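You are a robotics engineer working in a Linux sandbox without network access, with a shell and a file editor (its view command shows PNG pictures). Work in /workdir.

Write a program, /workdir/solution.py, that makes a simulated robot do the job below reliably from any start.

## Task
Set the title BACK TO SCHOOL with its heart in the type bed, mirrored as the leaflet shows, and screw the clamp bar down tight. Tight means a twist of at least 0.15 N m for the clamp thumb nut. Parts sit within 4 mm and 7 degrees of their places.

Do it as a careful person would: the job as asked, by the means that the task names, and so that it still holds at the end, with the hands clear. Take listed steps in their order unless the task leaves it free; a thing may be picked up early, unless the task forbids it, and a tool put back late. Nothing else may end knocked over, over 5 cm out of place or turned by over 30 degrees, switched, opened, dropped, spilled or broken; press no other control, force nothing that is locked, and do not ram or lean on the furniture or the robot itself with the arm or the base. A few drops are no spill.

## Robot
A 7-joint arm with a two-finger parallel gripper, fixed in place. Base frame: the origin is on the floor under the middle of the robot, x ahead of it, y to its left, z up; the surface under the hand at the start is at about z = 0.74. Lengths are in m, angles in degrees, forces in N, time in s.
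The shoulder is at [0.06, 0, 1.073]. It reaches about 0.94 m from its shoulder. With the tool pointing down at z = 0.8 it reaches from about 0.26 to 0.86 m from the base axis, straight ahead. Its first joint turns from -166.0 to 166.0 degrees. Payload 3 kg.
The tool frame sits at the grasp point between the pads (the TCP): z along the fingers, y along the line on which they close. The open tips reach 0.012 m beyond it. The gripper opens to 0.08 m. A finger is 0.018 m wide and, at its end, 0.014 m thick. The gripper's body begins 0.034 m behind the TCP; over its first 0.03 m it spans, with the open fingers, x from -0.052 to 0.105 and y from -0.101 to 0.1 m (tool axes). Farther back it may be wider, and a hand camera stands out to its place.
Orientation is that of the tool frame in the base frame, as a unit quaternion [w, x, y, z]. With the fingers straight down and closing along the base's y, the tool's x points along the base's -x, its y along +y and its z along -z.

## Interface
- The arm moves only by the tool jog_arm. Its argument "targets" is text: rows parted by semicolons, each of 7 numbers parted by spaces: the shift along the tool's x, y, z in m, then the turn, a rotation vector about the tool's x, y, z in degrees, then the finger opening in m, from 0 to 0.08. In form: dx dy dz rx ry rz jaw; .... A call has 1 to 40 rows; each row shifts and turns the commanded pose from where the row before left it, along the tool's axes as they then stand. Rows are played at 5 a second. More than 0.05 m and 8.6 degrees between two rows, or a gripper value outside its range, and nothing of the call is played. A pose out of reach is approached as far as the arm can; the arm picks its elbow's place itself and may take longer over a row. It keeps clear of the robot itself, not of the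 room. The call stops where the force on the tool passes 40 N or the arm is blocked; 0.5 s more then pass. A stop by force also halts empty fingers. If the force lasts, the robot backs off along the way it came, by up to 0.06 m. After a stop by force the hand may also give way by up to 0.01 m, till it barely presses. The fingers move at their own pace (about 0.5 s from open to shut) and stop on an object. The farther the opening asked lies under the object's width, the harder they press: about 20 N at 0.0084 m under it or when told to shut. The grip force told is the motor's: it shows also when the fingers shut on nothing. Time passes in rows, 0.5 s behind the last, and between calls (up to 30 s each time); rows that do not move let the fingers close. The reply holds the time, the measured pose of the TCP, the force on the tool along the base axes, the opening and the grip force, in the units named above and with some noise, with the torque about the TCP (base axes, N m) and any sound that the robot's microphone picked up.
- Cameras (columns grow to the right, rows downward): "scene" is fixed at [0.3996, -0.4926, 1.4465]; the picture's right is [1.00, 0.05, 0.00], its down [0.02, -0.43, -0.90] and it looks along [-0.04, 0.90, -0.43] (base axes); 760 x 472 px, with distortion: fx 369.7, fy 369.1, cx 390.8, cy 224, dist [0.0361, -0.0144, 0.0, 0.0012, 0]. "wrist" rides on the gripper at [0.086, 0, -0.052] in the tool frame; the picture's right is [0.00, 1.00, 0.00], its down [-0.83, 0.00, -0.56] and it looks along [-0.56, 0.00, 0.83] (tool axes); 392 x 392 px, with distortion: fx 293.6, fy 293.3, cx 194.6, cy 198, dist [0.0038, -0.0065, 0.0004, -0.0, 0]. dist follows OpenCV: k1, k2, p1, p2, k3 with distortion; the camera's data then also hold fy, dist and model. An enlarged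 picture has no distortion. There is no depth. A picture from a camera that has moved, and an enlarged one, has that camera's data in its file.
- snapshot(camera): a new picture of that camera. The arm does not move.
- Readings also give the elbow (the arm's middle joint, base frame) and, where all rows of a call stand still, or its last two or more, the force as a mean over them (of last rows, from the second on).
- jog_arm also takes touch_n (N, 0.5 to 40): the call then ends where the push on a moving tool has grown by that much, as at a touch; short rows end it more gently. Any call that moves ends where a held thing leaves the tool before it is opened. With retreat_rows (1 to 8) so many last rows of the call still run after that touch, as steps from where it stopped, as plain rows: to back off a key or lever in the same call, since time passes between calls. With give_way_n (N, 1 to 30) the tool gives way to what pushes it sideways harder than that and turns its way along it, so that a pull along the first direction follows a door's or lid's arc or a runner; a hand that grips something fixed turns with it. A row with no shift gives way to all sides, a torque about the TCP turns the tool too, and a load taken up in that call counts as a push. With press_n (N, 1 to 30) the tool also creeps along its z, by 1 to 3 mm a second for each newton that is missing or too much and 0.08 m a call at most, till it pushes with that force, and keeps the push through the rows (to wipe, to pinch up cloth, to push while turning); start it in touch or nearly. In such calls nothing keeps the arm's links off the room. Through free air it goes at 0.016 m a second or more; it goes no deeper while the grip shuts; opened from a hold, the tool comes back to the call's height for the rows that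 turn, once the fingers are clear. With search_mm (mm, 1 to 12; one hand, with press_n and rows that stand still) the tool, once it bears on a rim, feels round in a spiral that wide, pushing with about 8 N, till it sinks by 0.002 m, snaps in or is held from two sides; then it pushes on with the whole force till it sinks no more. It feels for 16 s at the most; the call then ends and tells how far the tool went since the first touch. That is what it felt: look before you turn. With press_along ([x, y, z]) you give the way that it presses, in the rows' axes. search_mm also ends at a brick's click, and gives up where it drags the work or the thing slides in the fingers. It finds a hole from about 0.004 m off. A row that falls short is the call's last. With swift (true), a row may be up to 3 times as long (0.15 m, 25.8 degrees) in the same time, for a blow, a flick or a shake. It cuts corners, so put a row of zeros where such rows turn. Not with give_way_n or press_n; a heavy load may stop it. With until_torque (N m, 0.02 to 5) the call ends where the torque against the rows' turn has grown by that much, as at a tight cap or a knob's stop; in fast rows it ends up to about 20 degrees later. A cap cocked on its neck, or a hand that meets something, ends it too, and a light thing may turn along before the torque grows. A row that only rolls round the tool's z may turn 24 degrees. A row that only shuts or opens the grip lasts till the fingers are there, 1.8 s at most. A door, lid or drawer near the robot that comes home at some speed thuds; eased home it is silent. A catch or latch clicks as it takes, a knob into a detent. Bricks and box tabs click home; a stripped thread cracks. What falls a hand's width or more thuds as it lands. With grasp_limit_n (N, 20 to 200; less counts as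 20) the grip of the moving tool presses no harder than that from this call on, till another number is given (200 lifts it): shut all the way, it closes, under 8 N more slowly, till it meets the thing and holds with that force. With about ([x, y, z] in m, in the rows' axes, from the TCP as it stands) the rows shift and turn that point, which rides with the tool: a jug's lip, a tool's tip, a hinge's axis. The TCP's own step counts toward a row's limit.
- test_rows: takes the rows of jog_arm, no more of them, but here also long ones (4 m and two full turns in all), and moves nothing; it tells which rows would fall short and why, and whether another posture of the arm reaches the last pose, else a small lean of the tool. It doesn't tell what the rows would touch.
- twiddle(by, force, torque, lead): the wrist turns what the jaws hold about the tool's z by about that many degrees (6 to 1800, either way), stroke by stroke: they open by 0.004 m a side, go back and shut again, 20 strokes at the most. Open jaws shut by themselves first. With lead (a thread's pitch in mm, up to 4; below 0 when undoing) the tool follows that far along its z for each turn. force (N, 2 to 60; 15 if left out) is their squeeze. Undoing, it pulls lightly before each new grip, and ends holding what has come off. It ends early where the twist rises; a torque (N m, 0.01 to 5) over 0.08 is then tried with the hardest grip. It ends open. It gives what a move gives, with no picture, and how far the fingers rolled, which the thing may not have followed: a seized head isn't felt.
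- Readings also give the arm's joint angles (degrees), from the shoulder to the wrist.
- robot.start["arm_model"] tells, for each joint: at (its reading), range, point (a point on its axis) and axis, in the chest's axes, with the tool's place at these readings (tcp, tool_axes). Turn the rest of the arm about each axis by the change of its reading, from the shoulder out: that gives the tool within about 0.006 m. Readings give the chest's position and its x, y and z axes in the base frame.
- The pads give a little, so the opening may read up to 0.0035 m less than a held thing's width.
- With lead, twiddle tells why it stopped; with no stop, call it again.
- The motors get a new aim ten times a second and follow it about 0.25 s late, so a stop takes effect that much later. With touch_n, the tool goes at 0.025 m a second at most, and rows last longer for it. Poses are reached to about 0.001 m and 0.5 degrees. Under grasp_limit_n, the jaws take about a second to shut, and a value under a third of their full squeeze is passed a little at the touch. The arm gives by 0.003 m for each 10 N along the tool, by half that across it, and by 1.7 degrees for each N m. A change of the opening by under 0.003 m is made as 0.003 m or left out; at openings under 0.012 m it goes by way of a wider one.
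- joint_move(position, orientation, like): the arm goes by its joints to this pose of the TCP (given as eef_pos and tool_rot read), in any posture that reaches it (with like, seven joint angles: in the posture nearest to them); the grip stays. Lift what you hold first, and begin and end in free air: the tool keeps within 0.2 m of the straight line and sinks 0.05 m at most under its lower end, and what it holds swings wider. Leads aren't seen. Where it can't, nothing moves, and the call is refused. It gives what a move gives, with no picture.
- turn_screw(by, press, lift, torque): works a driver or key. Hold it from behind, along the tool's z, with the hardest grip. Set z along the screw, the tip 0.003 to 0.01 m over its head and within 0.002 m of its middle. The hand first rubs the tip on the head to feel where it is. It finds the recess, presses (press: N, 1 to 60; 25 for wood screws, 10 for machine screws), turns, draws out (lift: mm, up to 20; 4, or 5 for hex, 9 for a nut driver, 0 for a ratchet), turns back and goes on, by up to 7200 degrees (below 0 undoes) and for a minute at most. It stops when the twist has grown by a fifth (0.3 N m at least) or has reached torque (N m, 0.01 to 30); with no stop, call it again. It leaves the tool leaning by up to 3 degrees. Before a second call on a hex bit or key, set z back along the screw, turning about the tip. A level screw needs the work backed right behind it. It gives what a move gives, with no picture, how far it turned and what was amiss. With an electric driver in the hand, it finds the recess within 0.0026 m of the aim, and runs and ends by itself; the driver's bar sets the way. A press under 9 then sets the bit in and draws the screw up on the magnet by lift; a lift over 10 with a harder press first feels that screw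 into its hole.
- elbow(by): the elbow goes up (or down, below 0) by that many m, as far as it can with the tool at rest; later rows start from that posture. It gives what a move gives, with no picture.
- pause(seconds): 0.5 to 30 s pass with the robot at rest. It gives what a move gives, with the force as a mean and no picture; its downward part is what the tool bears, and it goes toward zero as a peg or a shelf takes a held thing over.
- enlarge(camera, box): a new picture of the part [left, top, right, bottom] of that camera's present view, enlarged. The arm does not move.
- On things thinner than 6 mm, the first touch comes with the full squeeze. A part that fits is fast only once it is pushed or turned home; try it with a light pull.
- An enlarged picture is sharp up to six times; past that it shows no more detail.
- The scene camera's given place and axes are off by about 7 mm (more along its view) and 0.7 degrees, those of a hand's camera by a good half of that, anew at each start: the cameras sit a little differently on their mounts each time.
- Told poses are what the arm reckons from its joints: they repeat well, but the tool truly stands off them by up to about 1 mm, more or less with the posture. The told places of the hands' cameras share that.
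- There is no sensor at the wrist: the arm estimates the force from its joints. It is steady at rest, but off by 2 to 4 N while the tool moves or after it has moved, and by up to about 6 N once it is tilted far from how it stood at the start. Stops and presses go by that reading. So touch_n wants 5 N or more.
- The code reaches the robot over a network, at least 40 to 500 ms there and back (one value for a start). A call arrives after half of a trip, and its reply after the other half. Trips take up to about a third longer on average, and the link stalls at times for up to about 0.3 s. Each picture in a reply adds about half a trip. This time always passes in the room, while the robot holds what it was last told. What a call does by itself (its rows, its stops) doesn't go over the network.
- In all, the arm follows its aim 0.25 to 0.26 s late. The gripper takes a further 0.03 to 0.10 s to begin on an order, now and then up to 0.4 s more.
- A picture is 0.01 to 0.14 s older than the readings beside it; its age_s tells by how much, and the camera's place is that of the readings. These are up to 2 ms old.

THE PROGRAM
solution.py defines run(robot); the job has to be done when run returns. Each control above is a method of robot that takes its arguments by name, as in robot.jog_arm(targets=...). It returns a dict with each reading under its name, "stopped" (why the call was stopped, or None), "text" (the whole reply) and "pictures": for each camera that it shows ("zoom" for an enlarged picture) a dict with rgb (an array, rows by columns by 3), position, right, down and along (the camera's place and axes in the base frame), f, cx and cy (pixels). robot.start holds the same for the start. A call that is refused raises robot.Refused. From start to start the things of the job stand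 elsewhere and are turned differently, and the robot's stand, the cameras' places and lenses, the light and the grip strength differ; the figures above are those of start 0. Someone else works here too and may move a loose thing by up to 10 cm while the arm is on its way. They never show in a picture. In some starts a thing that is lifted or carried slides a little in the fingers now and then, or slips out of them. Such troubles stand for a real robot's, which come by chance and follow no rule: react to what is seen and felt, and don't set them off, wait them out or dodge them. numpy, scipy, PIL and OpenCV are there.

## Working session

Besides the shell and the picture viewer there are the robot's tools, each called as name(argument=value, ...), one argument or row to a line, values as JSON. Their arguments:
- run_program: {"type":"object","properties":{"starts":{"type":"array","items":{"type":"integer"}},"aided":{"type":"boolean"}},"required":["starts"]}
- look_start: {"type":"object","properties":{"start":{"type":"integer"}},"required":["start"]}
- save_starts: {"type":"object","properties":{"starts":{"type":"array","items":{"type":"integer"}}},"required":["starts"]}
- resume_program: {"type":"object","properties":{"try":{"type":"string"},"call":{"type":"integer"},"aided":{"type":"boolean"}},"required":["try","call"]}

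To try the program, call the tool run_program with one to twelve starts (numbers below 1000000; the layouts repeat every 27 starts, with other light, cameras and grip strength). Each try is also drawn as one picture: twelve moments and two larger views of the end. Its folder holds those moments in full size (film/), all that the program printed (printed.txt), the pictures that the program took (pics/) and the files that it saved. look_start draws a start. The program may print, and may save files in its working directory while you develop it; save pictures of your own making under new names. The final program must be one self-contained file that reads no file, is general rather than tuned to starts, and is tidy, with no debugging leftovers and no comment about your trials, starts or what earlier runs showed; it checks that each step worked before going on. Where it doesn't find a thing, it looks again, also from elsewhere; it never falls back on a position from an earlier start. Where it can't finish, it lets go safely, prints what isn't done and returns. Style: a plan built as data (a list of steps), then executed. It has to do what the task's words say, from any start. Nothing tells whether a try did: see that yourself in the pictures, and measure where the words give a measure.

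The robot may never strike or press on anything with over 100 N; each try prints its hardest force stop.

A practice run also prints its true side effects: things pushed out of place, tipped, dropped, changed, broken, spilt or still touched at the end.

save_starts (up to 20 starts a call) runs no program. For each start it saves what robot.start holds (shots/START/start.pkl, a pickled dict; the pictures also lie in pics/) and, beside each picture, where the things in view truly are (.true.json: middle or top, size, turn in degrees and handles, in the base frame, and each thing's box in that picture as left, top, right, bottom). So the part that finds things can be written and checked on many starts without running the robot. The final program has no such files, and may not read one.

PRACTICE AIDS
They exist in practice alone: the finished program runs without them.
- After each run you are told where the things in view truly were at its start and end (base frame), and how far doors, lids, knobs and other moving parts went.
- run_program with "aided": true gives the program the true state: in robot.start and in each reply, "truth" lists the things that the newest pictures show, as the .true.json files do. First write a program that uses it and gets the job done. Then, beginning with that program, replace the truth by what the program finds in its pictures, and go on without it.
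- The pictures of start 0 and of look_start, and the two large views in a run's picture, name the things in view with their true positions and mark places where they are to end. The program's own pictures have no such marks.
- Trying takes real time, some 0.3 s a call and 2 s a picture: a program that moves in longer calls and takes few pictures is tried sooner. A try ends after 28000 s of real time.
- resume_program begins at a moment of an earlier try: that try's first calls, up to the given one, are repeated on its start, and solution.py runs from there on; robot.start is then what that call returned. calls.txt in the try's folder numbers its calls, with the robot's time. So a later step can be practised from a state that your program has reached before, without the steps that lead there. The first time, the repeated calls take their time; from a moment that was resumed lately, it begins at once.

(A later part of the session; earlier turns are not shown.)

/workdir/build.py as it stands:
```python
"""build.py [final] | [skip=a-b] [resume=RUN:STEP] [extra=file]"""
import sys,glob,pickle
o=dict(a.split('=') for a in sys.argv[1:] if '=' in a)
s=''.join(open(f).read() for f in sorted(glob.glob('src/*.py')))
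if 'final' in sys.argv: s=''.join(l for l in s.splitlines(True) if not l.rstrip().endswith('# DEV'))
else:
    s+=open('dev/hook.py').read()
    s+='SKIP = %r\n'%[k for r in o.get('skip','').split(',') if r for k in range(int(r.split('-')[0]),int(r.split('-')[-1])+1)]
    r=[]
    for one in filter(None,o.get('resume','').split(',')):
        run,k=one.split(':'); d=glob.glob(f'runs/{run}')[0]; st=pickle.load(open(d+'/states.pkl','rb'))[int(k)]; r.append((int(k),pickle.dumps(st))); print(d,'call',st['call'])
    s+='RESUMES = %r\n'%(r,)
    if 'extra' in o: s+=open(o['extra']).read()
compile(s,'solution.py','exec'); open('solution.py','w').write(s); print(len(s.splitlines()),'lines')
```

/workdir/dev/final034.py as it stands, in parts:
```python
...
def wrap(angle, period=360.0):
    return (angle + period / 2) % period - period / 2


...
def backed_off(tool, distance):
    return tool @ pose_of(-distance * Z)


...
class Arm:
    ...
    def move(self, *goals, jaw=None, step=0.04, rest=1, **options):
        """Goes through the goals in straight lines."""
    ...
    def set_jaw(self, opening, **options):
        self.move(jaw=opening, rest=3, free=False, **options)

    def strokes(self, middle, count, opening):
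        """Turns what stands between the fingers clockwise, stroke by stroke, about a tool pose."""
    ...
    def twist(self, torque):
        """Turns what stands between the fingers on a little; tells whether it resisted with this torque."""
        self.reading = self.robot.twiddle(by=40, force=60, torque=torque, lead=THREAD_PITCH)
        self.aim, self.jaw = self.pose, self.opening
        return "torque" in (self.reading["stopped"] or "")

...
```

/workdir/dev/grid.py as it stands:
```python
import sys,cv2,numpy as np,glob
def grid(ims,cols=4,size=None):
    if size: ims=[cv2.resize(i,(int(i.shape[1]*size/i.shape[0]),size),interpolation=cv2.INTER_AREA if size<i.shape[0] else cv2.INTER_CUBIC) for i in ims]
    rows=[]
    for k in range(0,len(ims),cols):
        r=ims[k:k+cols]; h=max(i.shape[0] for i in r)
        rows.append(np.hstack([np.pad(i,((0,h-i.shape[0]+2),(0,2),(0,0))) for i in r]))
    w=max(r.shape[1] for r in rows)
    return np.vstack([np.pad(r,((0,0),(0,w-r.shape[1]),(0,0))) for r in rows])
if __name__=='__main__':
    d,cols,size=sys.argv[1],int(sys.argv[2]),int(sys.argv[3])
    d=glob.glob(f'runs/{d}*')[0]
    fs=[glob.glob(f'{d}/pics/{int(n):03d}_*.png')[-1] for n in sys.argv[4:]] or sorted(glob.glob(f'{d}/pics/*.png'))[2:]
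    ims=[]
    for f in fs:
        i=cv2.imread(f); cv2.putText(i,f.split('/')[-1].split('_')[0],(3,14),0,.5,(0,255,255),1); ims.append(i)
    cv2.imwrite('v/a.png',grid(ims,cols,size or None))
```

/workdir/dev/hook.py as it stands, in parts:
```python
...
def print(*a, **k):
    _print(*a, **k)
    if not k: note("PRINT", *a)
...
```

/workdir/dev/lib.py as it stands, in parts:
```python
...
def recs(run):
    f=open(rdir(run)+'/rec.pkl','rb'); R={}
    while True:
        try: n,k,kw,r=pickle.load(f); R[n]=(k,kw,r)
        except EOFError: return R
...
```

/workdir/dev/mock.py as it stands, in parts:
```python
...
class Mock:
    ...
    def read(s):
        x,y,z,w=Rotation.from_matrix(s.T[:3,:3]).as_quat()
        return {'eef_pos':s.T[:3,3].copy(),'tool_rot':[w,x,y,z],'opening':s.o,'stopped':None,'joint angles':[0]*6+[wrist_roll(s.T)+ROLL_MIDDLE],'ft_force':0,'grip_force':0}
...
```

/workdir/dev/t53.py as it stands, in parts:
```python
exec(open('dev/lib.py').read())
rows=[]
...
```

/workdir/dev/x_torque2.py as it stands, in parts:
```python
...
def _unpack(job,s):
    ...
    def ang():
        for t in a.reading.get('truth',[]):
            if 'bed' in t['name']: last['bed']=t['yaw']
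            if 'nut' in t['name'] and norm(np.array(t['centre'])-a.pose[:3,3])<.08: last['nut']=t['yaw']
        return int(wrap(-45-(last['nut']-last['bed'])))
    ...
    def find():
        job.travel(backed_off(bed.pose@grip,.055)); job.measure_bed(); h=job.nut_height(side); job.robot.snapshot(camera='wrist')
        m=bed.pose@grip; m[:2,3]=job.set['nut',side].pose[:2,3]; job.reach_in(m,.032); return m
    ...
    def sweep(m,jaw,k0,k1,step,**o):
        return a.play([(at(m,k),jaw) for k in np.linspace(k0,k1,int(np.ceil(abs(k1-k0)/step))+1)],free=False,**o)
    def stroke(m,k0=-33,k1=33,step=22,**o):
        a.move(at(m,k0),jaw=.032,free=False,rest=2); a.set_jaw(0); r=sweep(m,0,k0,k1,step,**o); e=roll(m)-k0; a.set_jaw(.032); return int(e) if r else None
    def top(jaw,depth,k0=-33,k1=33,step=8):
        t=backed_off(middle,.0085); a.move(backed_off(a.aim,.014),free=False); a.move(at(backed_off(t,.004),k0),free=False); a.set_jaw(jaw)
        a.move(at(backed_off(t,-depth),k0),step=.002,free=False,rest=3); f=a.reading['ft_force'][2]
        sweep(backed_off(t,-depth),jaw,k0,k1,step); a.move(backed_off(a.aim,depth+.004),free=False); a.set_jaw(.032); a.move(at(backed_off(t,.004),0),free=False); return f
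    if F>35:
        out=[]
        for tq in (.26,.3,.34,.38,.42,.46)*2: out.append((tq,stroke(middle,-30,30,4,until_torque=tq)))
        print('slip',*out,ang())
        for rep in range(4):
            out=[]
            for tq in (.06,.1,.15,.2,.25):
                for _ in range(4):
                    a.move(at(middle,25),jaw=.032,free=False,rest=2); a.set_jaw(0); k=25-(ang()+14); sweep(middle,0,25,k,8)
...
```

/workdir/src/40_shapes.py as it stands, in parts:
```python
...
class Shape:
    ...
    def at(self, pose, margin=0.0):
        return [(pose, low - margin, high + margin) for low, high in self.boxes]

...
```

```bash
cd /workdir && cat > dev/t54.py <<'E'
exec(open('dev/lib.py').read())
R=recs(sys.argv[1]); last={}; prev=None; rows=[]
for k,(n,kw,r) in R.items():
    if 'eef_pos' not in r: rows.append((k,n)); continue
    c=None
    for t in r.get('truth',[]):
        if 'bed' in t['name']: last['bed']=t['yaw']
        if 'nut' in t['name'] and norm(np.subtract(t['centre'],r['eef_pos']))<.08: last['nut']=t['yaw']; c=t['centre']
    A=int(wrap(-45-(last['nut']-last['bed']))) if len(last)==2 else None
    T=np.array([x.split() for x in kw['targets'].split(';')],float) if 'targets' in kw else None
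    rows.append((k,n,A,c,'dz %.1f rz %.0f'%(T[:,2].sum()*1000,T[:,5].sum()) if T is not None else '',r['eef_pos'][2],r['opening'],r['ft_force'],(r['stopped'] or '')[:60],[ (a,b) for a,b in r.items() if 'sound' in a or 'hear' in a]))
a,b=map(int,sys.argv[2:4]) if len(sys.argv)>2 else (0,0)
for x in rows:
    if a<=x[0]<=b or (not a and len(x)>2 and (x[-1] or x[-2] or (x[2] is not None and prev is not None and abs(x[2]-prev)>2))): print(*x)
    if len(x)>2: prev=x[2]
E
python3 dev/t54.py 039 | cut -c1-210
```

```text
675 jog_arm -1 [0.423, 0.339, 0.767] dz 0.0 rz -35 0.7846 0.0137 [-6.0, -4.4, 30.5]  []
683 jog_arm -35 [0.423, 0.339, 0.767] dz 0.0 rz -35 0.7845 0.0137 [-7.3, -8.4, 35.2]  []
689 jog_arm 7 [0.424, 0.339, 0.767] dz 0.0 rz 66 0.7745 0.0211 [-0.6, -1.8, 0.4]  []
726 jog_arm -15 [0.424, 0.339, 0.767] dz 0.0 rz -35 0.7755 0.0211 [-0.8, -1.5, 1.6]  []
730 jog_arm 5 [0.424, 0.339, 0.767] dz 0.0 rz 66 0.7746 0.0211 [0.1, -0.3, 0.8]  []
767 jog_arm 132 [0.424, 0.338, 0.767] dz 0.0 rz -35 0.7747 0.0215 [-1.7, -2.2, 1.4] stopped in row 3: the force on the tool passed its limit at  []
1103 jog_arm 130 [0.425, 0.342, 0.767] dz 15.0 rz 0 0.7846 0.0094 [-0.7, -0.6, 5.4] stopped in row 10: the force on the tool passed its limit at []
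1112 jog_arm 130 [0.426, 0.343, 0.767] dz 0.0 rz 66 0.7855 0.0094 [0.4, -1.1, 1.7] stopped in row 5: the force on the tool passed its limit at  []
1120 jog_arm 130 [0.426, 0.343, 0.767] dz 0.0 rz 66 0.7847 0.0101 [0.3, -1.5, 1.2] stopped in row 3: the force on the tool passed its limit at  []
1241 jog_arm 131 [0.426, 0.344, 0.767] dz 0.0 rz 66 0.7853 0.016 [-0.2, -0.7, 0.7] stopped in row 4: the force on the tool passed its limit at  []
```

```bash
cd /workdir && python3 dev/t54.py 039 752 776 | cut -c1-200; python3 - <<'E'
exec(open('dev/lib.py').read())
R=recs('039'); print(R[767][1]); print(R[767][2]['text'][:900])
E
```

```text
752 jog_arm 7 [0.424, 0.339, 0.767] dz 0.0 rz -66 0.7751 0.032 [0.5, 0.3, 1.6]  []
753 jog_arm 7 [0.424, 0.339, 0.767] dz 0.0 rz 0 0.775 0.0211 [-1.0, 0.0, 1.6]  []
754 jog_arm 7 [0.424, 0.339, 0.767] dz 0.0 rz 66 0.775 0.0211 [0.7, -0.8, 1.2]  []
755 jog_arm 7 [0.424, 0.339, 0.767] dz 0.0 rz 0 0.775 0.032 [1.0, -0.6, 1.1]  []
756 jog_arm 7 [0.424, 0.339, 0.767] dz 0.0 rz 0 0.775 0.032 [0.7, -0.6, 1.2]  []
757 jog_arm 7 [0.424, 0.339, 0.767] dz -30.0 rz 0 0.8047 0.032 [0.5, -0.7, 1.0]  []
758 test_rows
759 jog_arm 7 [0.424, 0.339, 0.767] dz -25.1 rz -33 0.83 0.032 [1.3, -0.7, 0.2]  []
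760 enlarge
761 enlarge
762 snapshot
763 jog_arm 7 [0.424, 0.339, 0.767] dz 24.8 rz 0 0.8051 0.032 [0.4, -1.1, 2.4]  []
764 jog_arm 7 [0.424, 0.339, 0.767] dz 30.0 rz -0 0.7758 0.032 [0.1, -0.9, 2.5]  []
765 jog_arm 7 [0.424, 0.339, 0.767] dz 0.2 rz 20 0.775 0.032 [0.5, -1.1, 0.8]  []
766 jog_arm 7 [0.424, 0.339, 0.767] dz 0.0 rz 0 0.775 0.0215 [0.2, -1.2, 0.7]  []
767 jog_arm 132 [0.424, 0.338, 0.767] dz 0.0 rz -35 0.7747 0.0215 [-1.7, -2.2, 1.4] stopped in row 3: the force on the tool passed its limit at  []
768 jog_arm 132 [0.424, 0.338, 0.767] dz 0.0 rz 0 0.775 0.0324 [0.7, -1.3, 0.8]  []
769 jog_arm 132 [0.424, 0.338, 0.767] dz -0.5 rz 20 0.775 0.0324 [0.3, -0.2, 0.8]  []
770 jog_arm 132 [0.424, 0.339, 0.767] dz 0.0 rz 0 0.7749 0.0211 [1.1, -3.0, 0.9]  []
771 jog_arm 132 [0.424, 0.339, 0.767] dz 0.0 rz -35 0.775 0.0211 [-0.7, -1.1, 2.2]  []
772 jog_arm 132 [0.424, 0.339, 0.767] dz 0.0 rz 0 0.775 0.032 [-0.2, -0.5, 0.7]  []
773 jog_arm 132 [0.424, 0.339, 0.767] dz -14.0 rz 0 0.7891 0.032 [1.0, -0.2, -0.3]  []
774 jog_arm 132 [0.424, 0.339, 0.767] dz 1.5 rz 35 0.7877 0.032 [0.3, -1.0, -0.5]  []
775 jog_arm 132 [0.424, 0.339, 0.767] dz 0.0 rz 0 0.7878 0.014 [0.4, -1.1, -0.3]  []
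776 jog_arm 132 [0.424, 0.339, 0.767] dz 15.0 rz 0 0.7842 0.014 [-7.9, -8.6, 30.6]  []
{'targets': '0.000000 -0.000000 -0.000000 -0.000000 0.000000 0.000000 0.000000; 0.000000 -0.000000 0.000000 -0.000000 0.000000 -17.500000 0.000000; 0.000000 -0.000000 0.000000 -0.000000 0.000000 -17.500000 0.000000'}
clock: 1750.2
eef_pos: [0.4236, 0.3379, 0.7747]
tool_rot: [0.013, -0.381, 0.924, 0.002]
ft_force: [-1.7, -2.2, 1.4]
ft_torque: [0.16, 0.17, 0.02]
opening: 0.0215
grip_force: 20.0
joint angles: [29.2, 26.4, 11.0, 136.6, -18.2, 16.7, 11.7]
elbow: [0.2382, 0.1181, 1.3203]
joints allow a turn about the tool's z of: [160.0, -250.0]
chest position: [0.0001, -0.0002, 1.073]
chest axes: [[1.0, 0.0, 0.0001], [0.0, 1.0, 0.0], [-0.0001, 0.0, 1.0]]
stops so far: 1, the hardest at 40 N
stopped in row 3: the force on the tool passed its limit at 40 N (the readings are from after the stop); the commanded pose is now the measured one
```

```bash
cd /workdir && python3 - <<'E'
s=open('dev/x_torque2.py').read()
a=s.index("    if F>35:")
s=s[:a]+'''    def press(jaw,N,k0=-20,k1=20,step=8):
        t=backed_off(middle,.0085); a.move(backed_off(a.aim,.014),free=False); a.move(at(backed_off(t,.004),k0),free=False); a.set_jaw(jaw)
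        m=backed_off(t,-.00028*N); a.move(at(m,k0),step=.002,free=False,rest=3); f=a.reading['ft_force'][2]
        r=sweep(m,jaw,k0,k1,step,press_n=N); g=a.reading['ft_force']; a.move(backed_off(a.aim,.012),free=False); a.set_jaw(.032); a.move(at(backed_off(t,.004),0),free=False); return f,g,r and r[:40]
    M={'real':lambda:a.strokes(middle,1,.028),'top14/28':lambda:press(.014,28),'top14/20':lambda:press(.014,20),'deep1.5':lambda:stroke(backed_off(middle,-.0015)),
       'twiddle':lambda:(a.move(at(middle,-15),jaw=.032,free=False),a.twist(.4))[1],'top14/28fast':lambda:press(.014,28,step=20),'top0/28':lambda:press(0,28),'top16/28':lambda:press(.016,28),'top12/28':lambda:press(.012,28)}
    for name,f in M.items():
        for n in range(7):
            if ang()<0: break
            stroke(middle,12,-12,6) if n<1 else top(.014,.0095,12,-12,6)
        out=[ang()]
        for _ in range(6): r=f(); out.append(ang())
        print(name,'loosened in',n,out,r); a.set_jaw(.032); a.move(backed_off(a.aim,.03)); middle=find()
        if ang()>60: break
    a.move(backed_off(a.aim,.04))
'''
open('dev/x_torque3.py','w').write(s)
E
python3 build.py resume=035_start258:24 skip=24 extra=dev/x_torque3.py
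```

```text
runs/035_start258 call 652
2203 lines
```

resume_program(
  try="035_start258",
  call=652,
  aided=true,
)

```text
start 258: the program ran to its end; ended at 2641 s after 650 calls; force stops 11, the hardest at 76 N; side effects: none; picture: runs/040_start258/film.png
truly, at the start (base frame, m): steel type bed middle [0.499, 0.414, 0.759], turned 46.0 degrees; letter b type block middle [0.61, 0.646, 0.758], turned 106.0 degrees; letter a type block middle [0.714, 0.284, 0.758], turned -173.0 degrees; letter c type block middle [0.507, 0.596, 0.758], turned 15.0 degrees; letter k type block middle [0.431, 0.601, 0.758], turned -117.0 degrees; heart type block middle [0.591, 0.254, 0.752], turned 93.0 degrees; letter t type block middle [0.534, 0.278, 0.752], turned -35.0 degrees; letter o type block middle [0.4, 0.568, 0.758], turned 114.0 degrees; letter s type block middle [0.736, 0.479, 0.758], turned 121.0 degrees; letter c type block middle [0.371, 0.497, 0.752], turned 170.0 degrees; letter h type block middle [0.75, 0.412, 0.758], turned -80.0 degrees; letter o type block middle [0.436, 0.525, 0.758], turned -87.0 degrees; letter o type block middle [0.882, 0.263, 0.752], turned 15.0 degrees; letter l type block middle [0.402, 0.71, 0.758], turned -51.0 degrees; black clamp bar middle [0.58, 0.58, 0.759], turned -45.0 degrees; clamp thumb nut middle [0.429, 0.668, 0.751], turned 29.0 degrees
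truly, at the end (base frame, m): steel type bed middle [0.499, 0.409, 0.759], turned 37.0 degrees; letter b type block middle [0.532, 0.461, 0.768], turned 37.0 degrees; letter a type block middle [0.517, 0.45, 0.768], turned 37.0 degrees; letter c type block middle [0.534, 0.41, 0.767], turned 37.0 degrees; letter k type block middle [0.487, 0.427, 0.766], turned 37.0 degrees; heart type block middle [0.471, 0.415, 0.766], turned 37.0 degrees; letter t type block middle [0.455, 0.402, 0.765], turned 38.0 degrees; letter o type block middle [0.504, 0.387, 0.766], turned 37.0 degrees; letter s type block middle [0.547, 0.42, 0.768], turned 37.0 degrees; letter c type block middle [0.502, 0.438, 0.767], turned 37.0 degrees; letter h type block middle [0.519, 0.398, 0.767], turned 37.0 degrees; letter o type block middle [0.44, 0.39, 0.765], turned -143.0 degrees; letter o type block middle [0.488, 0.375, 0.765], turned 37.0 degrees; letter l type block middle [0.475, 0.364, 0.765], turned 37.0 degrees; black clamp bar middle [0.498, 0.408, 0.767], turned 37.0 degrees; clamp thumb nut middle [0.414, 0.345, 0.767], turned -25.0 degrees
F 20.0 angle 13
real loosened in 2 [-8, 7, 7, 8, 8, 8, 8] None
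top14/28 loosened in 2 [-3, 11, 16, 17, 18, 18, 18] (25.9, [0.9, -1.7, 1.6], 'stopped in row 5: the force on the tool ')
top14/20 loosened in 6 [-2, 14, 14, 14, 14, 14, 14] (23.7, [-0.9, -1.4, 19.4], None)
deep1.5 loosened in 3 [-17, 8, 9, 12, 13, 13, 13] None
twiddle loosened in 4 [-7, 6, 6, 6, 6, 6, 7] False
top14/28fast loosened in 1 [-11, 12, 11, 12, 15, 15, 16] (20.5, [0.7, 0.1, 2.5], 'stopped in row 3: the force on the tool ')
top0/28 loosened in 3 [-4, 16, 17, 20, 20, 20, 20] (25.7, [-2.5, -7.3, 28.9], None)
top16/28 loosened in 6 [-5, -3, 4, 14, 15, 15, 15] (25.7, [-0.5, -2.0, 3.0], 'stopped in row 5: the force on the tool ')
top12/28 loosened in 3 [-4, 17, 17, 17, 18, 17, 17] (23.6, [-2.2, 0.9, 25.9], None)
The title is set and clamped.
```

```bash
cd /workdir && python3 - <<'E'
exec(open('dev/lib.py').read())
import re
R=recs('040'); out=[]
for k,(n,kw,r) in R.items():
    if n!='jog_arm': continue
    T=np.array([x.split() for x in kw['targets'].split(';')],float)
    b=[t for t in r.get('truth',[]) if 'bed' in t['name']]; u=[t for t in r.get('truth',[]) if 'nut' in t['name'] and norm(np.subtract(t['centre'],r['eef_pos']))<.08]
    if 'press_n' in kw or r['stopped']:
        m=r['stopped'] and re.search(r'at (\d+) N',r['stopped'])
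        out.append(((kw.get('press_n'),round(T[-1,6]*1000),len(T)),'%s[%d|%.0f,%.0f]'%('STOP'+m[1] if m else '',b[0]['yaw'] if b else 0,*(np.subtract(u[0]['centre'],r['eef_pos'])[:2]*1000))))
for key,g in itertools.groupby(out,key=lambda o:o[0]): print(key,*[o[1] for o in g])
E
```

```text
(28, 14, 6) [44|-3,-2] STOP54[44|1,1] [44|-5,-1] STOP40[43|2,2] [43|-5,-0] STOP49[43|1,2]
(20, 14, 6) [43|-2,-2] [43|0,0] [43|0,0] [43|0,-0] [43|-1,-0] [43|0,-0]
(28, 14, 3) [42|-2,-1] [41|0,-0] [42|-3,-2] STOP57[41|2,3] [41|-5,0] STOP76[41|1,1]
(28, 0, 6) [41|-2,-1] STOP66[41|-1,-1] [41|-2,-1] [40|-2,-1] STOP59[40|0,-1] [40|-3,-1]
(28, 16, 6) [40|-4,-1] STOP55[39|1,2] [39|-3,1] STOP64[39|0,0] [40|-3,-2] STOP74[39|1,1]
(28, 12, 6) [39|-2,-2] [38|-2,0] STOP72[38|1,1] [38|-5,-0] [37|-3,-0] [37|-1,-0]
```

```bash
cd /workdir && wc -l src/* && cat build.py
```

```text
    40 src/00_head.py
    69 src/10_parts.py
   131 src/20_geometry.py
   175 src/30_vision.py
   233 src/40_shapes.py
   204 src/45_finding.py
   180 src/50_arm.py
   266 src/55_bench.py
   274 src/60_looking.py
   244 src/70_handling.py
   234 src/80_job.py
    63 src/90_plan.py
  2113 total
"""build.py [final] | [skip=a-b] [resume=RUN:STEP] [extra=file]"""
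import sys,glob,pickle
o=dict(a.split('=') for a in sys.argv[1:] if '=' in a)
s=''.join(open(f).read() for f in sorted(glob.glob('src/*.py')))
if 'final' in sys.argv: s=''.join(l for l in s.splitlines(True) if not l.rstrip().endswith('# DEV'))
else:
    s+=open('dev/hook.py').read()
    s+='SKIP = %r\n'%[k for r in o.get('skip','').split(',') if r for k in range(int(r.split('-')[0]),int(r.split('-')[-1])+1)]
    r=[]
    for one in filter(None,o.get('resume','').split(',')):
        run,k=one.split(':'); d=glob.glob(f'runs/{run}')[0]; st=pickle.load(open(d+'/states.pkl','rb'))[int(k)]; r.append((int(k),pickle.dumps(st))); print(d,'call',st['call'])
    s+='RESUMES = %r\n'%(r,)
    if 'extra' in o: s+=open(o['extra']).read()
compile(s,'solution.py','exec'); open('solution.py','w').write(s); print(len(s.splitlines()),'lines')
```

```bash
cd /workdir && cat src/80_job*
```

```text
# --------------------------------------------------------------------------------------
# The steps of the job
# --------------------------------------------------------------------------------------

ROWS = {"long": ("B", "A", "C", "K", "heart", "T", "O"), "short": ("S", "C", "H", "O", "O", "L")}
STUDS = {"right": 1, "left": -1}
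TIGHT = 0.16  # N m
BAR_GRIP = pose_of(np.multiply((22, 0, BAR_TOP - 7 + FINGERTIP), MM), pointing_down(180))
NUT_GRIP = pose_of((2.5 + FINGERTIP) * MM * Z, pointing_down(0))


def slot(pocket, index):
    """A block's pose in the bed. Mirrored, a row runs from the pocket's right end to the left."""
    middle, half = np.multiply(POCKETS[pocket], MM)
    widths = [BLOCKS[name].width for name in ROWS[pocket]]
    return pose_of([half - sum(widths[:index]) - widths[index] / 2, middle, POCKET_FLOOR * MM])


class Typesetter(Handler):
    def __init__(self, robot):
        super().__init__(robot)
        self.set = {}  # the parts that have been put in the bed, by their places

    def in_bed(self, thing):
        return inv(self.bench.bed.pose) @ thing.pose

    def set_block(self, pocket, index):
        """Lowers a block into its pocket beside the row and slides it up; the last one goes mid-gap."""
        block, place = BLOCKS[ROWS[pocket][index]], slot(pocket, index)
        half, last = block.width / 2 / MM, index == len(ROWS[pocket]) - 1
        self.fetch(block, self.ready_grips(place, (half - 10.8, 0, 20), ((0, 0), (0.6, 180))))
        self.bring(shifted(place, -2 * MM * X), 30)
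        lag = self.row_lag(pocket, index - 1) if index else 0
        entry = shifted(place, ((lag - ROW_SLACK * MM) / 2 if last else lag - 2.5 * MM) * X)
        for aside in ((0, 0), (0, 0), (0, 0.45), (0, -0.45), (0.9, 0), (-0.9, 0), (0, 0.9), (0, -0.9)):
            if self.bench.room(self.tool_for(place, 0.5), 2 * BODY_HALF * MM + 3 * MM, [self.held]) < -MM:
                raise Setback(f"held like this, the {block.name} leaves the fingers no room in the bed")
            target = shifted(entry, np.r_[aside, 0] * MM)
            self.line_up(target, 7.5, [(-half, 0, 0), (half, 0, 0)], (0.5 if last else 1.2, 0.22))
            if self.lower(target, 0.7) < 2:
                break
            self.go(shifted(self.arm.aim, 6 * MM * Z), step=3 * MM)
            self.measure_grip()
        else:
            raise Setback(f"the {block.name} does not go into its pocket")
        if not last:
            self.arm.move(self.tool_for(shifted(place, [MM, aside[1] * MM, 0]), 0.7), step=MM, free=False)
            note("slide", md(inv(place) @ self.held_in_bed()), self.arm.reading["ft_force"])  # DEV
        self.set[pocket, index] = self.release(1.7 * MM)
        if not self.block_in_place(pocket, index, self.look(self.set[pocket, index].middle, 0.03)):
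            raise Setback(f"the {block.name} does not stand in its place")

    def row_lag(self, pocket, index):
        """How far a block stands short of its slot. Seen from close by, it tells where the bed lies lengthwise."""
        bed, thing = self.bench.bed, self.set[pocket, index]
        if self.arm.pose[:3, 0] @ bed.pose[:3, 0] > 0:
            seated, support = self.fit_seated(pocket, index, self.singled_out(thing, self.look(thing.middle, 0.025)))
            lag = (inv(bed.pose @ slot(pocket, index)) @ seated)[0, 3]
            note("row", lag * 1000, support)  # DEV
            if support > 0.7:
                self.bench.move_bed(bed.pose @ pose_of(np.clip(lag, -2.5 * MM, 2.5 * MM) * X))
                thing.pose = seated
        return min(0, (inv(slot(pocket, index)) @ self.in_bed(thing))[0, 3])

    def singled_out(self, thing, view):
        """The view with all else that stands around a part in the bed screened off."""
        bench = self.bench
        return view.behind(bench.boxes([thing, bench.bed, self.held]) + BED.at(bench.bed.pose, -MM))

    def fit_seated(self, pocket, index, view):
        guesses = [self.bench.bed.pose @ slot(pocket, index) @ pose_of(x * MM * X) for x in (1, -1, -3)]
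        return best_fit([view], self.set[pocket, index].shape, guesses, (4, 2, 0.05, 0.05, 0.05, 3), (1.5, 0.9, 0.5))

    def block_in_place(self, pocket, index, view):
        thing, place = self.set[pocket, index], self.bench.bed.pose @ slot(pocket, index)
        view = self.singled_out(thing, view)
        seated, _ = self.fit_seated(pocket, index, view)
        thing.pose, support = fit_edges([view], thing.shape, seated, (4, 4, 1.5, 4, 4, 4), (0.4, 0.3, 0.2, 0.2))
        sight = place[:3, 3] - view.eye
        blur = 0.06 * sight @ sight  # depth is the least sure part of a fit
        depth = np.clip((thing.pose - seated)[:3, 3] @ unit(sight), -blur, blur)
        thing.pose = shifted(thing.pose, -depth * unit(sight))
        off = to_twist(inv(place) @ thing.pose)
        note("placed", thing.shape.name, md(from_twist(off)), support)  # DEV
        thing.placed = bool(support > 0.66 and (np.abs(off[:3] / MM + [1, 0, 0]) < (4, 2.5, 3)).all()
                            and np.degrees(norm(off[3:])) < 5)
        return thing.placed

    def read_rows(self):
        """Looks at the whole title from above; returns the slots whose block is not in its place."""
        self.study_bed()
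        wrong = []
        for pocket, names in ROWS.items():
            for group in (range(3), range(3, len(names))):
                view = self.look([self.set[pocket, index].middle for index in group], 0.022)
                wrong += [(pocket, index) for index in group if not self.block_in_place(pocket, index, view)]
        return wrong

    def proofread(self):
        for pocket, index in self.read_rows():
            self.set_block(pocket, index)

    def lay_bar(self):
        """Brings the bar down between the rows on to the tips of the studs, and lets it slide home."""
        self.fetch(BAR, [(0, BAR_GRIP)])
        place = self.handiest(pose_of(BED_TOP * MM * Z), self.grip)
        self.bring(place @ pose_of([8 * MM, 24 * MM, 0]), 30)
        self.go(self.tool_for(place, 30))
        self.line_up(place, 21, [(-STUD_X, 0, 0), (STUD_X, 0, 0)], (0.35, 0.35))
        fingertips = apply(place @ self.grip, Fingers(self.arm.opening).corners)[:, 2].min() / MM
        self.lower(place, max(8, POCKET_FLOOR + GLYPH_TOP + 2 - fingertips))
        bar = self.set["bar"] = self.release(3 * MM)
        bar.pose, bar.placed = self.bench.bed.pose @ place, True

    def seat_bar(self):
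        """Sees that the bar has gone down both studs; eases it down or lays it anew if it has not."""
        for visit in range(6):
            self.study_bed()
            high = self.high_bar_ends()
            if self.set["bar"].placed:
                return
            if high and visit % 3 < 2:
                self.ease_bar_end(high[visit % len(high)])
            else:
                self.lay_bar()
        raise Setback("the bar does not sit on its studs")

    def high_bar_ends(self):
        """Looks at the bar from the bed's long side; returns the ends that have not gone down their studs."""
        bench, bar = self.bench, self.set["bar"]
        seats = np.array([(-STUD_X, 0, BED_TOP), (STUD_X, 0, BED_TOP)]) * MM
        views = [self.look(apply(bench.bed.pose, seat * [0.9, 1, 1.5]), 0.036).behind(bench.boxes([bench.bed, bar]))
                 for seat in seats]
        ends = [seats + np.outer(rises, MM * Z) for rises in itertools.product((0, 6, 13), repeat=2)]
        guesses = [bench.bed.pose @ pose_of((a + b) / 2, swing(X, b - a)) for a, b in ends]
        bar.pose, support = best_fit(views, BAR, guesses, (2, 0.7, 2, 0.3, 1, 0.3), (1.5, 0.9, 0.5, 0.3))
        offsets = (apply(self.in_bed(bar), seats * X) - seats) / MM
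        note("bar", offsets.ravel(), support)  # DEV
        bar.placed = bool(support > 0.55 and np.abs(offsets).max() < 3.5)
        return [side for side, offset in zip((-1, 1), offsets) if support > 0.55 and offset[2] >= 3.5]

    def ease_bar_end(self, side):
        """Rests the shut fingers on an end of the bar that hangs on its stud, and jiggles it down."""
        spot = apply(self.set["bar"].pose, np.multiply((side * 81, 0, BAR_TOP + FINGERTIP), MM))
        tool = min((pose_of(spot, self.bench.bed.pose[:3, :3] @ pointing_down(yaw)) for yaw in (0, 180)),
                   key=lambda pose: abs(wrist_roll(pose)))
        self.travel(backed_off(tool, 0.03))
        self.arm.set_jaw(0)
        self.arm.move(backed_off(tool, -5 * MM), step=2 * MM, touch_n=5, free=False)
        ring = [self.arm.aim @ pose_of(turn(Z, 45 * k) @ X * 0.12 * k * MM) for k in range(1, 20)]
        self.arm.move(*ring, self.arm.aim, press_n=5)
        note("ease", md(inv(tool) @ self.arm.pose), self.arm.reading["ft_force"])  # DEV
        self.open_and_leave(0)

    def nut_seat(self, side):
        return self.handiest(pose_of(np.multiply((side * STUD_X, 0, BED_TOP + TAB_TOP), MM)), NUT_GRIP)

    def start_nut(self, side):
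        """Sets a nut on a stud and starts it on the thread."""
        seat, bed = self.nut_seat(side), self.bench.bed
        self.fetch(NUT, [(0, NUT_GRIP)])
        self.bring(seat, 35)
        stud = self.look(apply(bed.pose @ seat, 7 * MM * Z), 0.012).behind(self.set["bar"].boxes)
        pose, _ = fit_edges([stud], BED, bed.pose, (2, 2, 0.01, 0.001, 0.001, 0.001), (1, 0.6, 0.3, 0.2))
        note("stud", md(inv(bed.pose) @ pose))  # DEV
        self.bench.move_bed(pose)
        for aside in sorted(itertools.product((0, 1.1, -1.1, 2.2, -2.2), (0, 1.2, -1.2)), key=norm):
            target = shifted(seat, np.r_[aside, 0] * MM)
            self.line_up(target, 13, [(0, 0, 0)], (0.4, 0.4))
            if self.lower(target, THREAD_LENGTH - 1) < THREAD_LENGTH + 2:
                break
        else:
            raise Setback("the nut does not go on its stud")
        self.catch_thread()
        self.set["nut", side] = self.release(3 * MM)
        if self.nut_height(side) is None:
            raise Setback("the nut has not stayed on its stud")

    def catch_thread(self):
        """Turns the nut in the fingers back to find the thread, then on under a light push."""
        self.go(self.arm.aim @ pose_of(rotation=turn(Z, -STROKE / 2)), free=False)
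        self.arm.move(self.arm.aim @ pose_of(rotation=turn(Z, STROKE)), press_n=5)

    def nut_height(self, side):
        """How many mm a nut stands over the bar, or None if it is not on its stud."""
        nut, seat = self.set["nut", side], self.bench.bed.pose @ self.nut_seat(side)
        view = self.look(apply(seat, NUT.middle), 0.025)
        seen = max((fit_nut(view, seat @ pose_of(rise * MM * Z)) for rise in (0, 3, 6)), key=lambda fit: fit.match)
        off = (inv(seat) @ seen.pose)[:3, 3] / MM
        note("nut", md(inv(seat) @ seen.pose), seen.match)  # DEV
        nut.pose = seen.pose
        nut.placed = bool(seen.match > FAIR_MATCH and norm(off[:2]) < 4
                          and angle_between(seen.pose[:3, 2], seat[:3, 2]) < 7)
        return off[2] if nut.placed else None

    def tighten_nut(self, side):
        """Runs a nut down in strokes that clear the bar, until it has held the twist twice."""
        if not self.set["nut", side].placed:
            self.start_nut(side)
        bed, grip, opening = self.bench.bed, self.nut_seat(side) @ NUT_GRIP, (2 * NUT_RADIUS + 6) * MM
        self.travel(backed_off(bed.pose @ grip, 0.055))
        height, holds = np.inf, 0
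        for visit in range(12):
            before, height = height, self.nut_height(side) if self.measure_bed() else None
            if height is None:
                raise Setback("the nut is not under the hand")
            middle = bed.pose @ grip
            middle[:2, 3] = self.set["nut", side].pose[:2, 3]
            if not visit:
                self.reach_in(middle, opening + 4 * MM)
            stuck = height > before - 0.35
            if stuck and height > THREAD_LENGTH / 2:
                self.go(middle, free=False)
                self.arm.set_jaw(0)
                self.catch_thread()
                self.arm.set_jaw(opening)
            elif stuck or height < 0.8:
                holds = holds + 1 if self.arm.twist(TIGHT) else 0
            count = 3 if holds else int(np.clip(height / THREAD_PITCH * 360 / STROKE + 2, 4, 12))
            if self.arm.strokes(middle, count, opening):
                self.open_and_leave(3 * MM)
                raise Setback("the fingers met something while turning the nut")
            self.go(middle @ pose_of(rotation=turn(Z, -15)), free=False)
            if holds == 2:
                return self.open_and_leave(2 * MM)
        self.open_and_leave(2 * MM)
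        raise Setback("the nut does not come tight")

    def inspect(self):
        wrong = [ROWS[pocket][index] for pocket, index in self.read_rows()]
        heights = {name: self.nut_height(side) for name, side in STUDS.items()}
        wrong += [f"{name} nut" for name, height in heights.items() if height is None or height > 4]
        if wrong:
            raise Setback("out of place: " + ", ".join(wrong))
```

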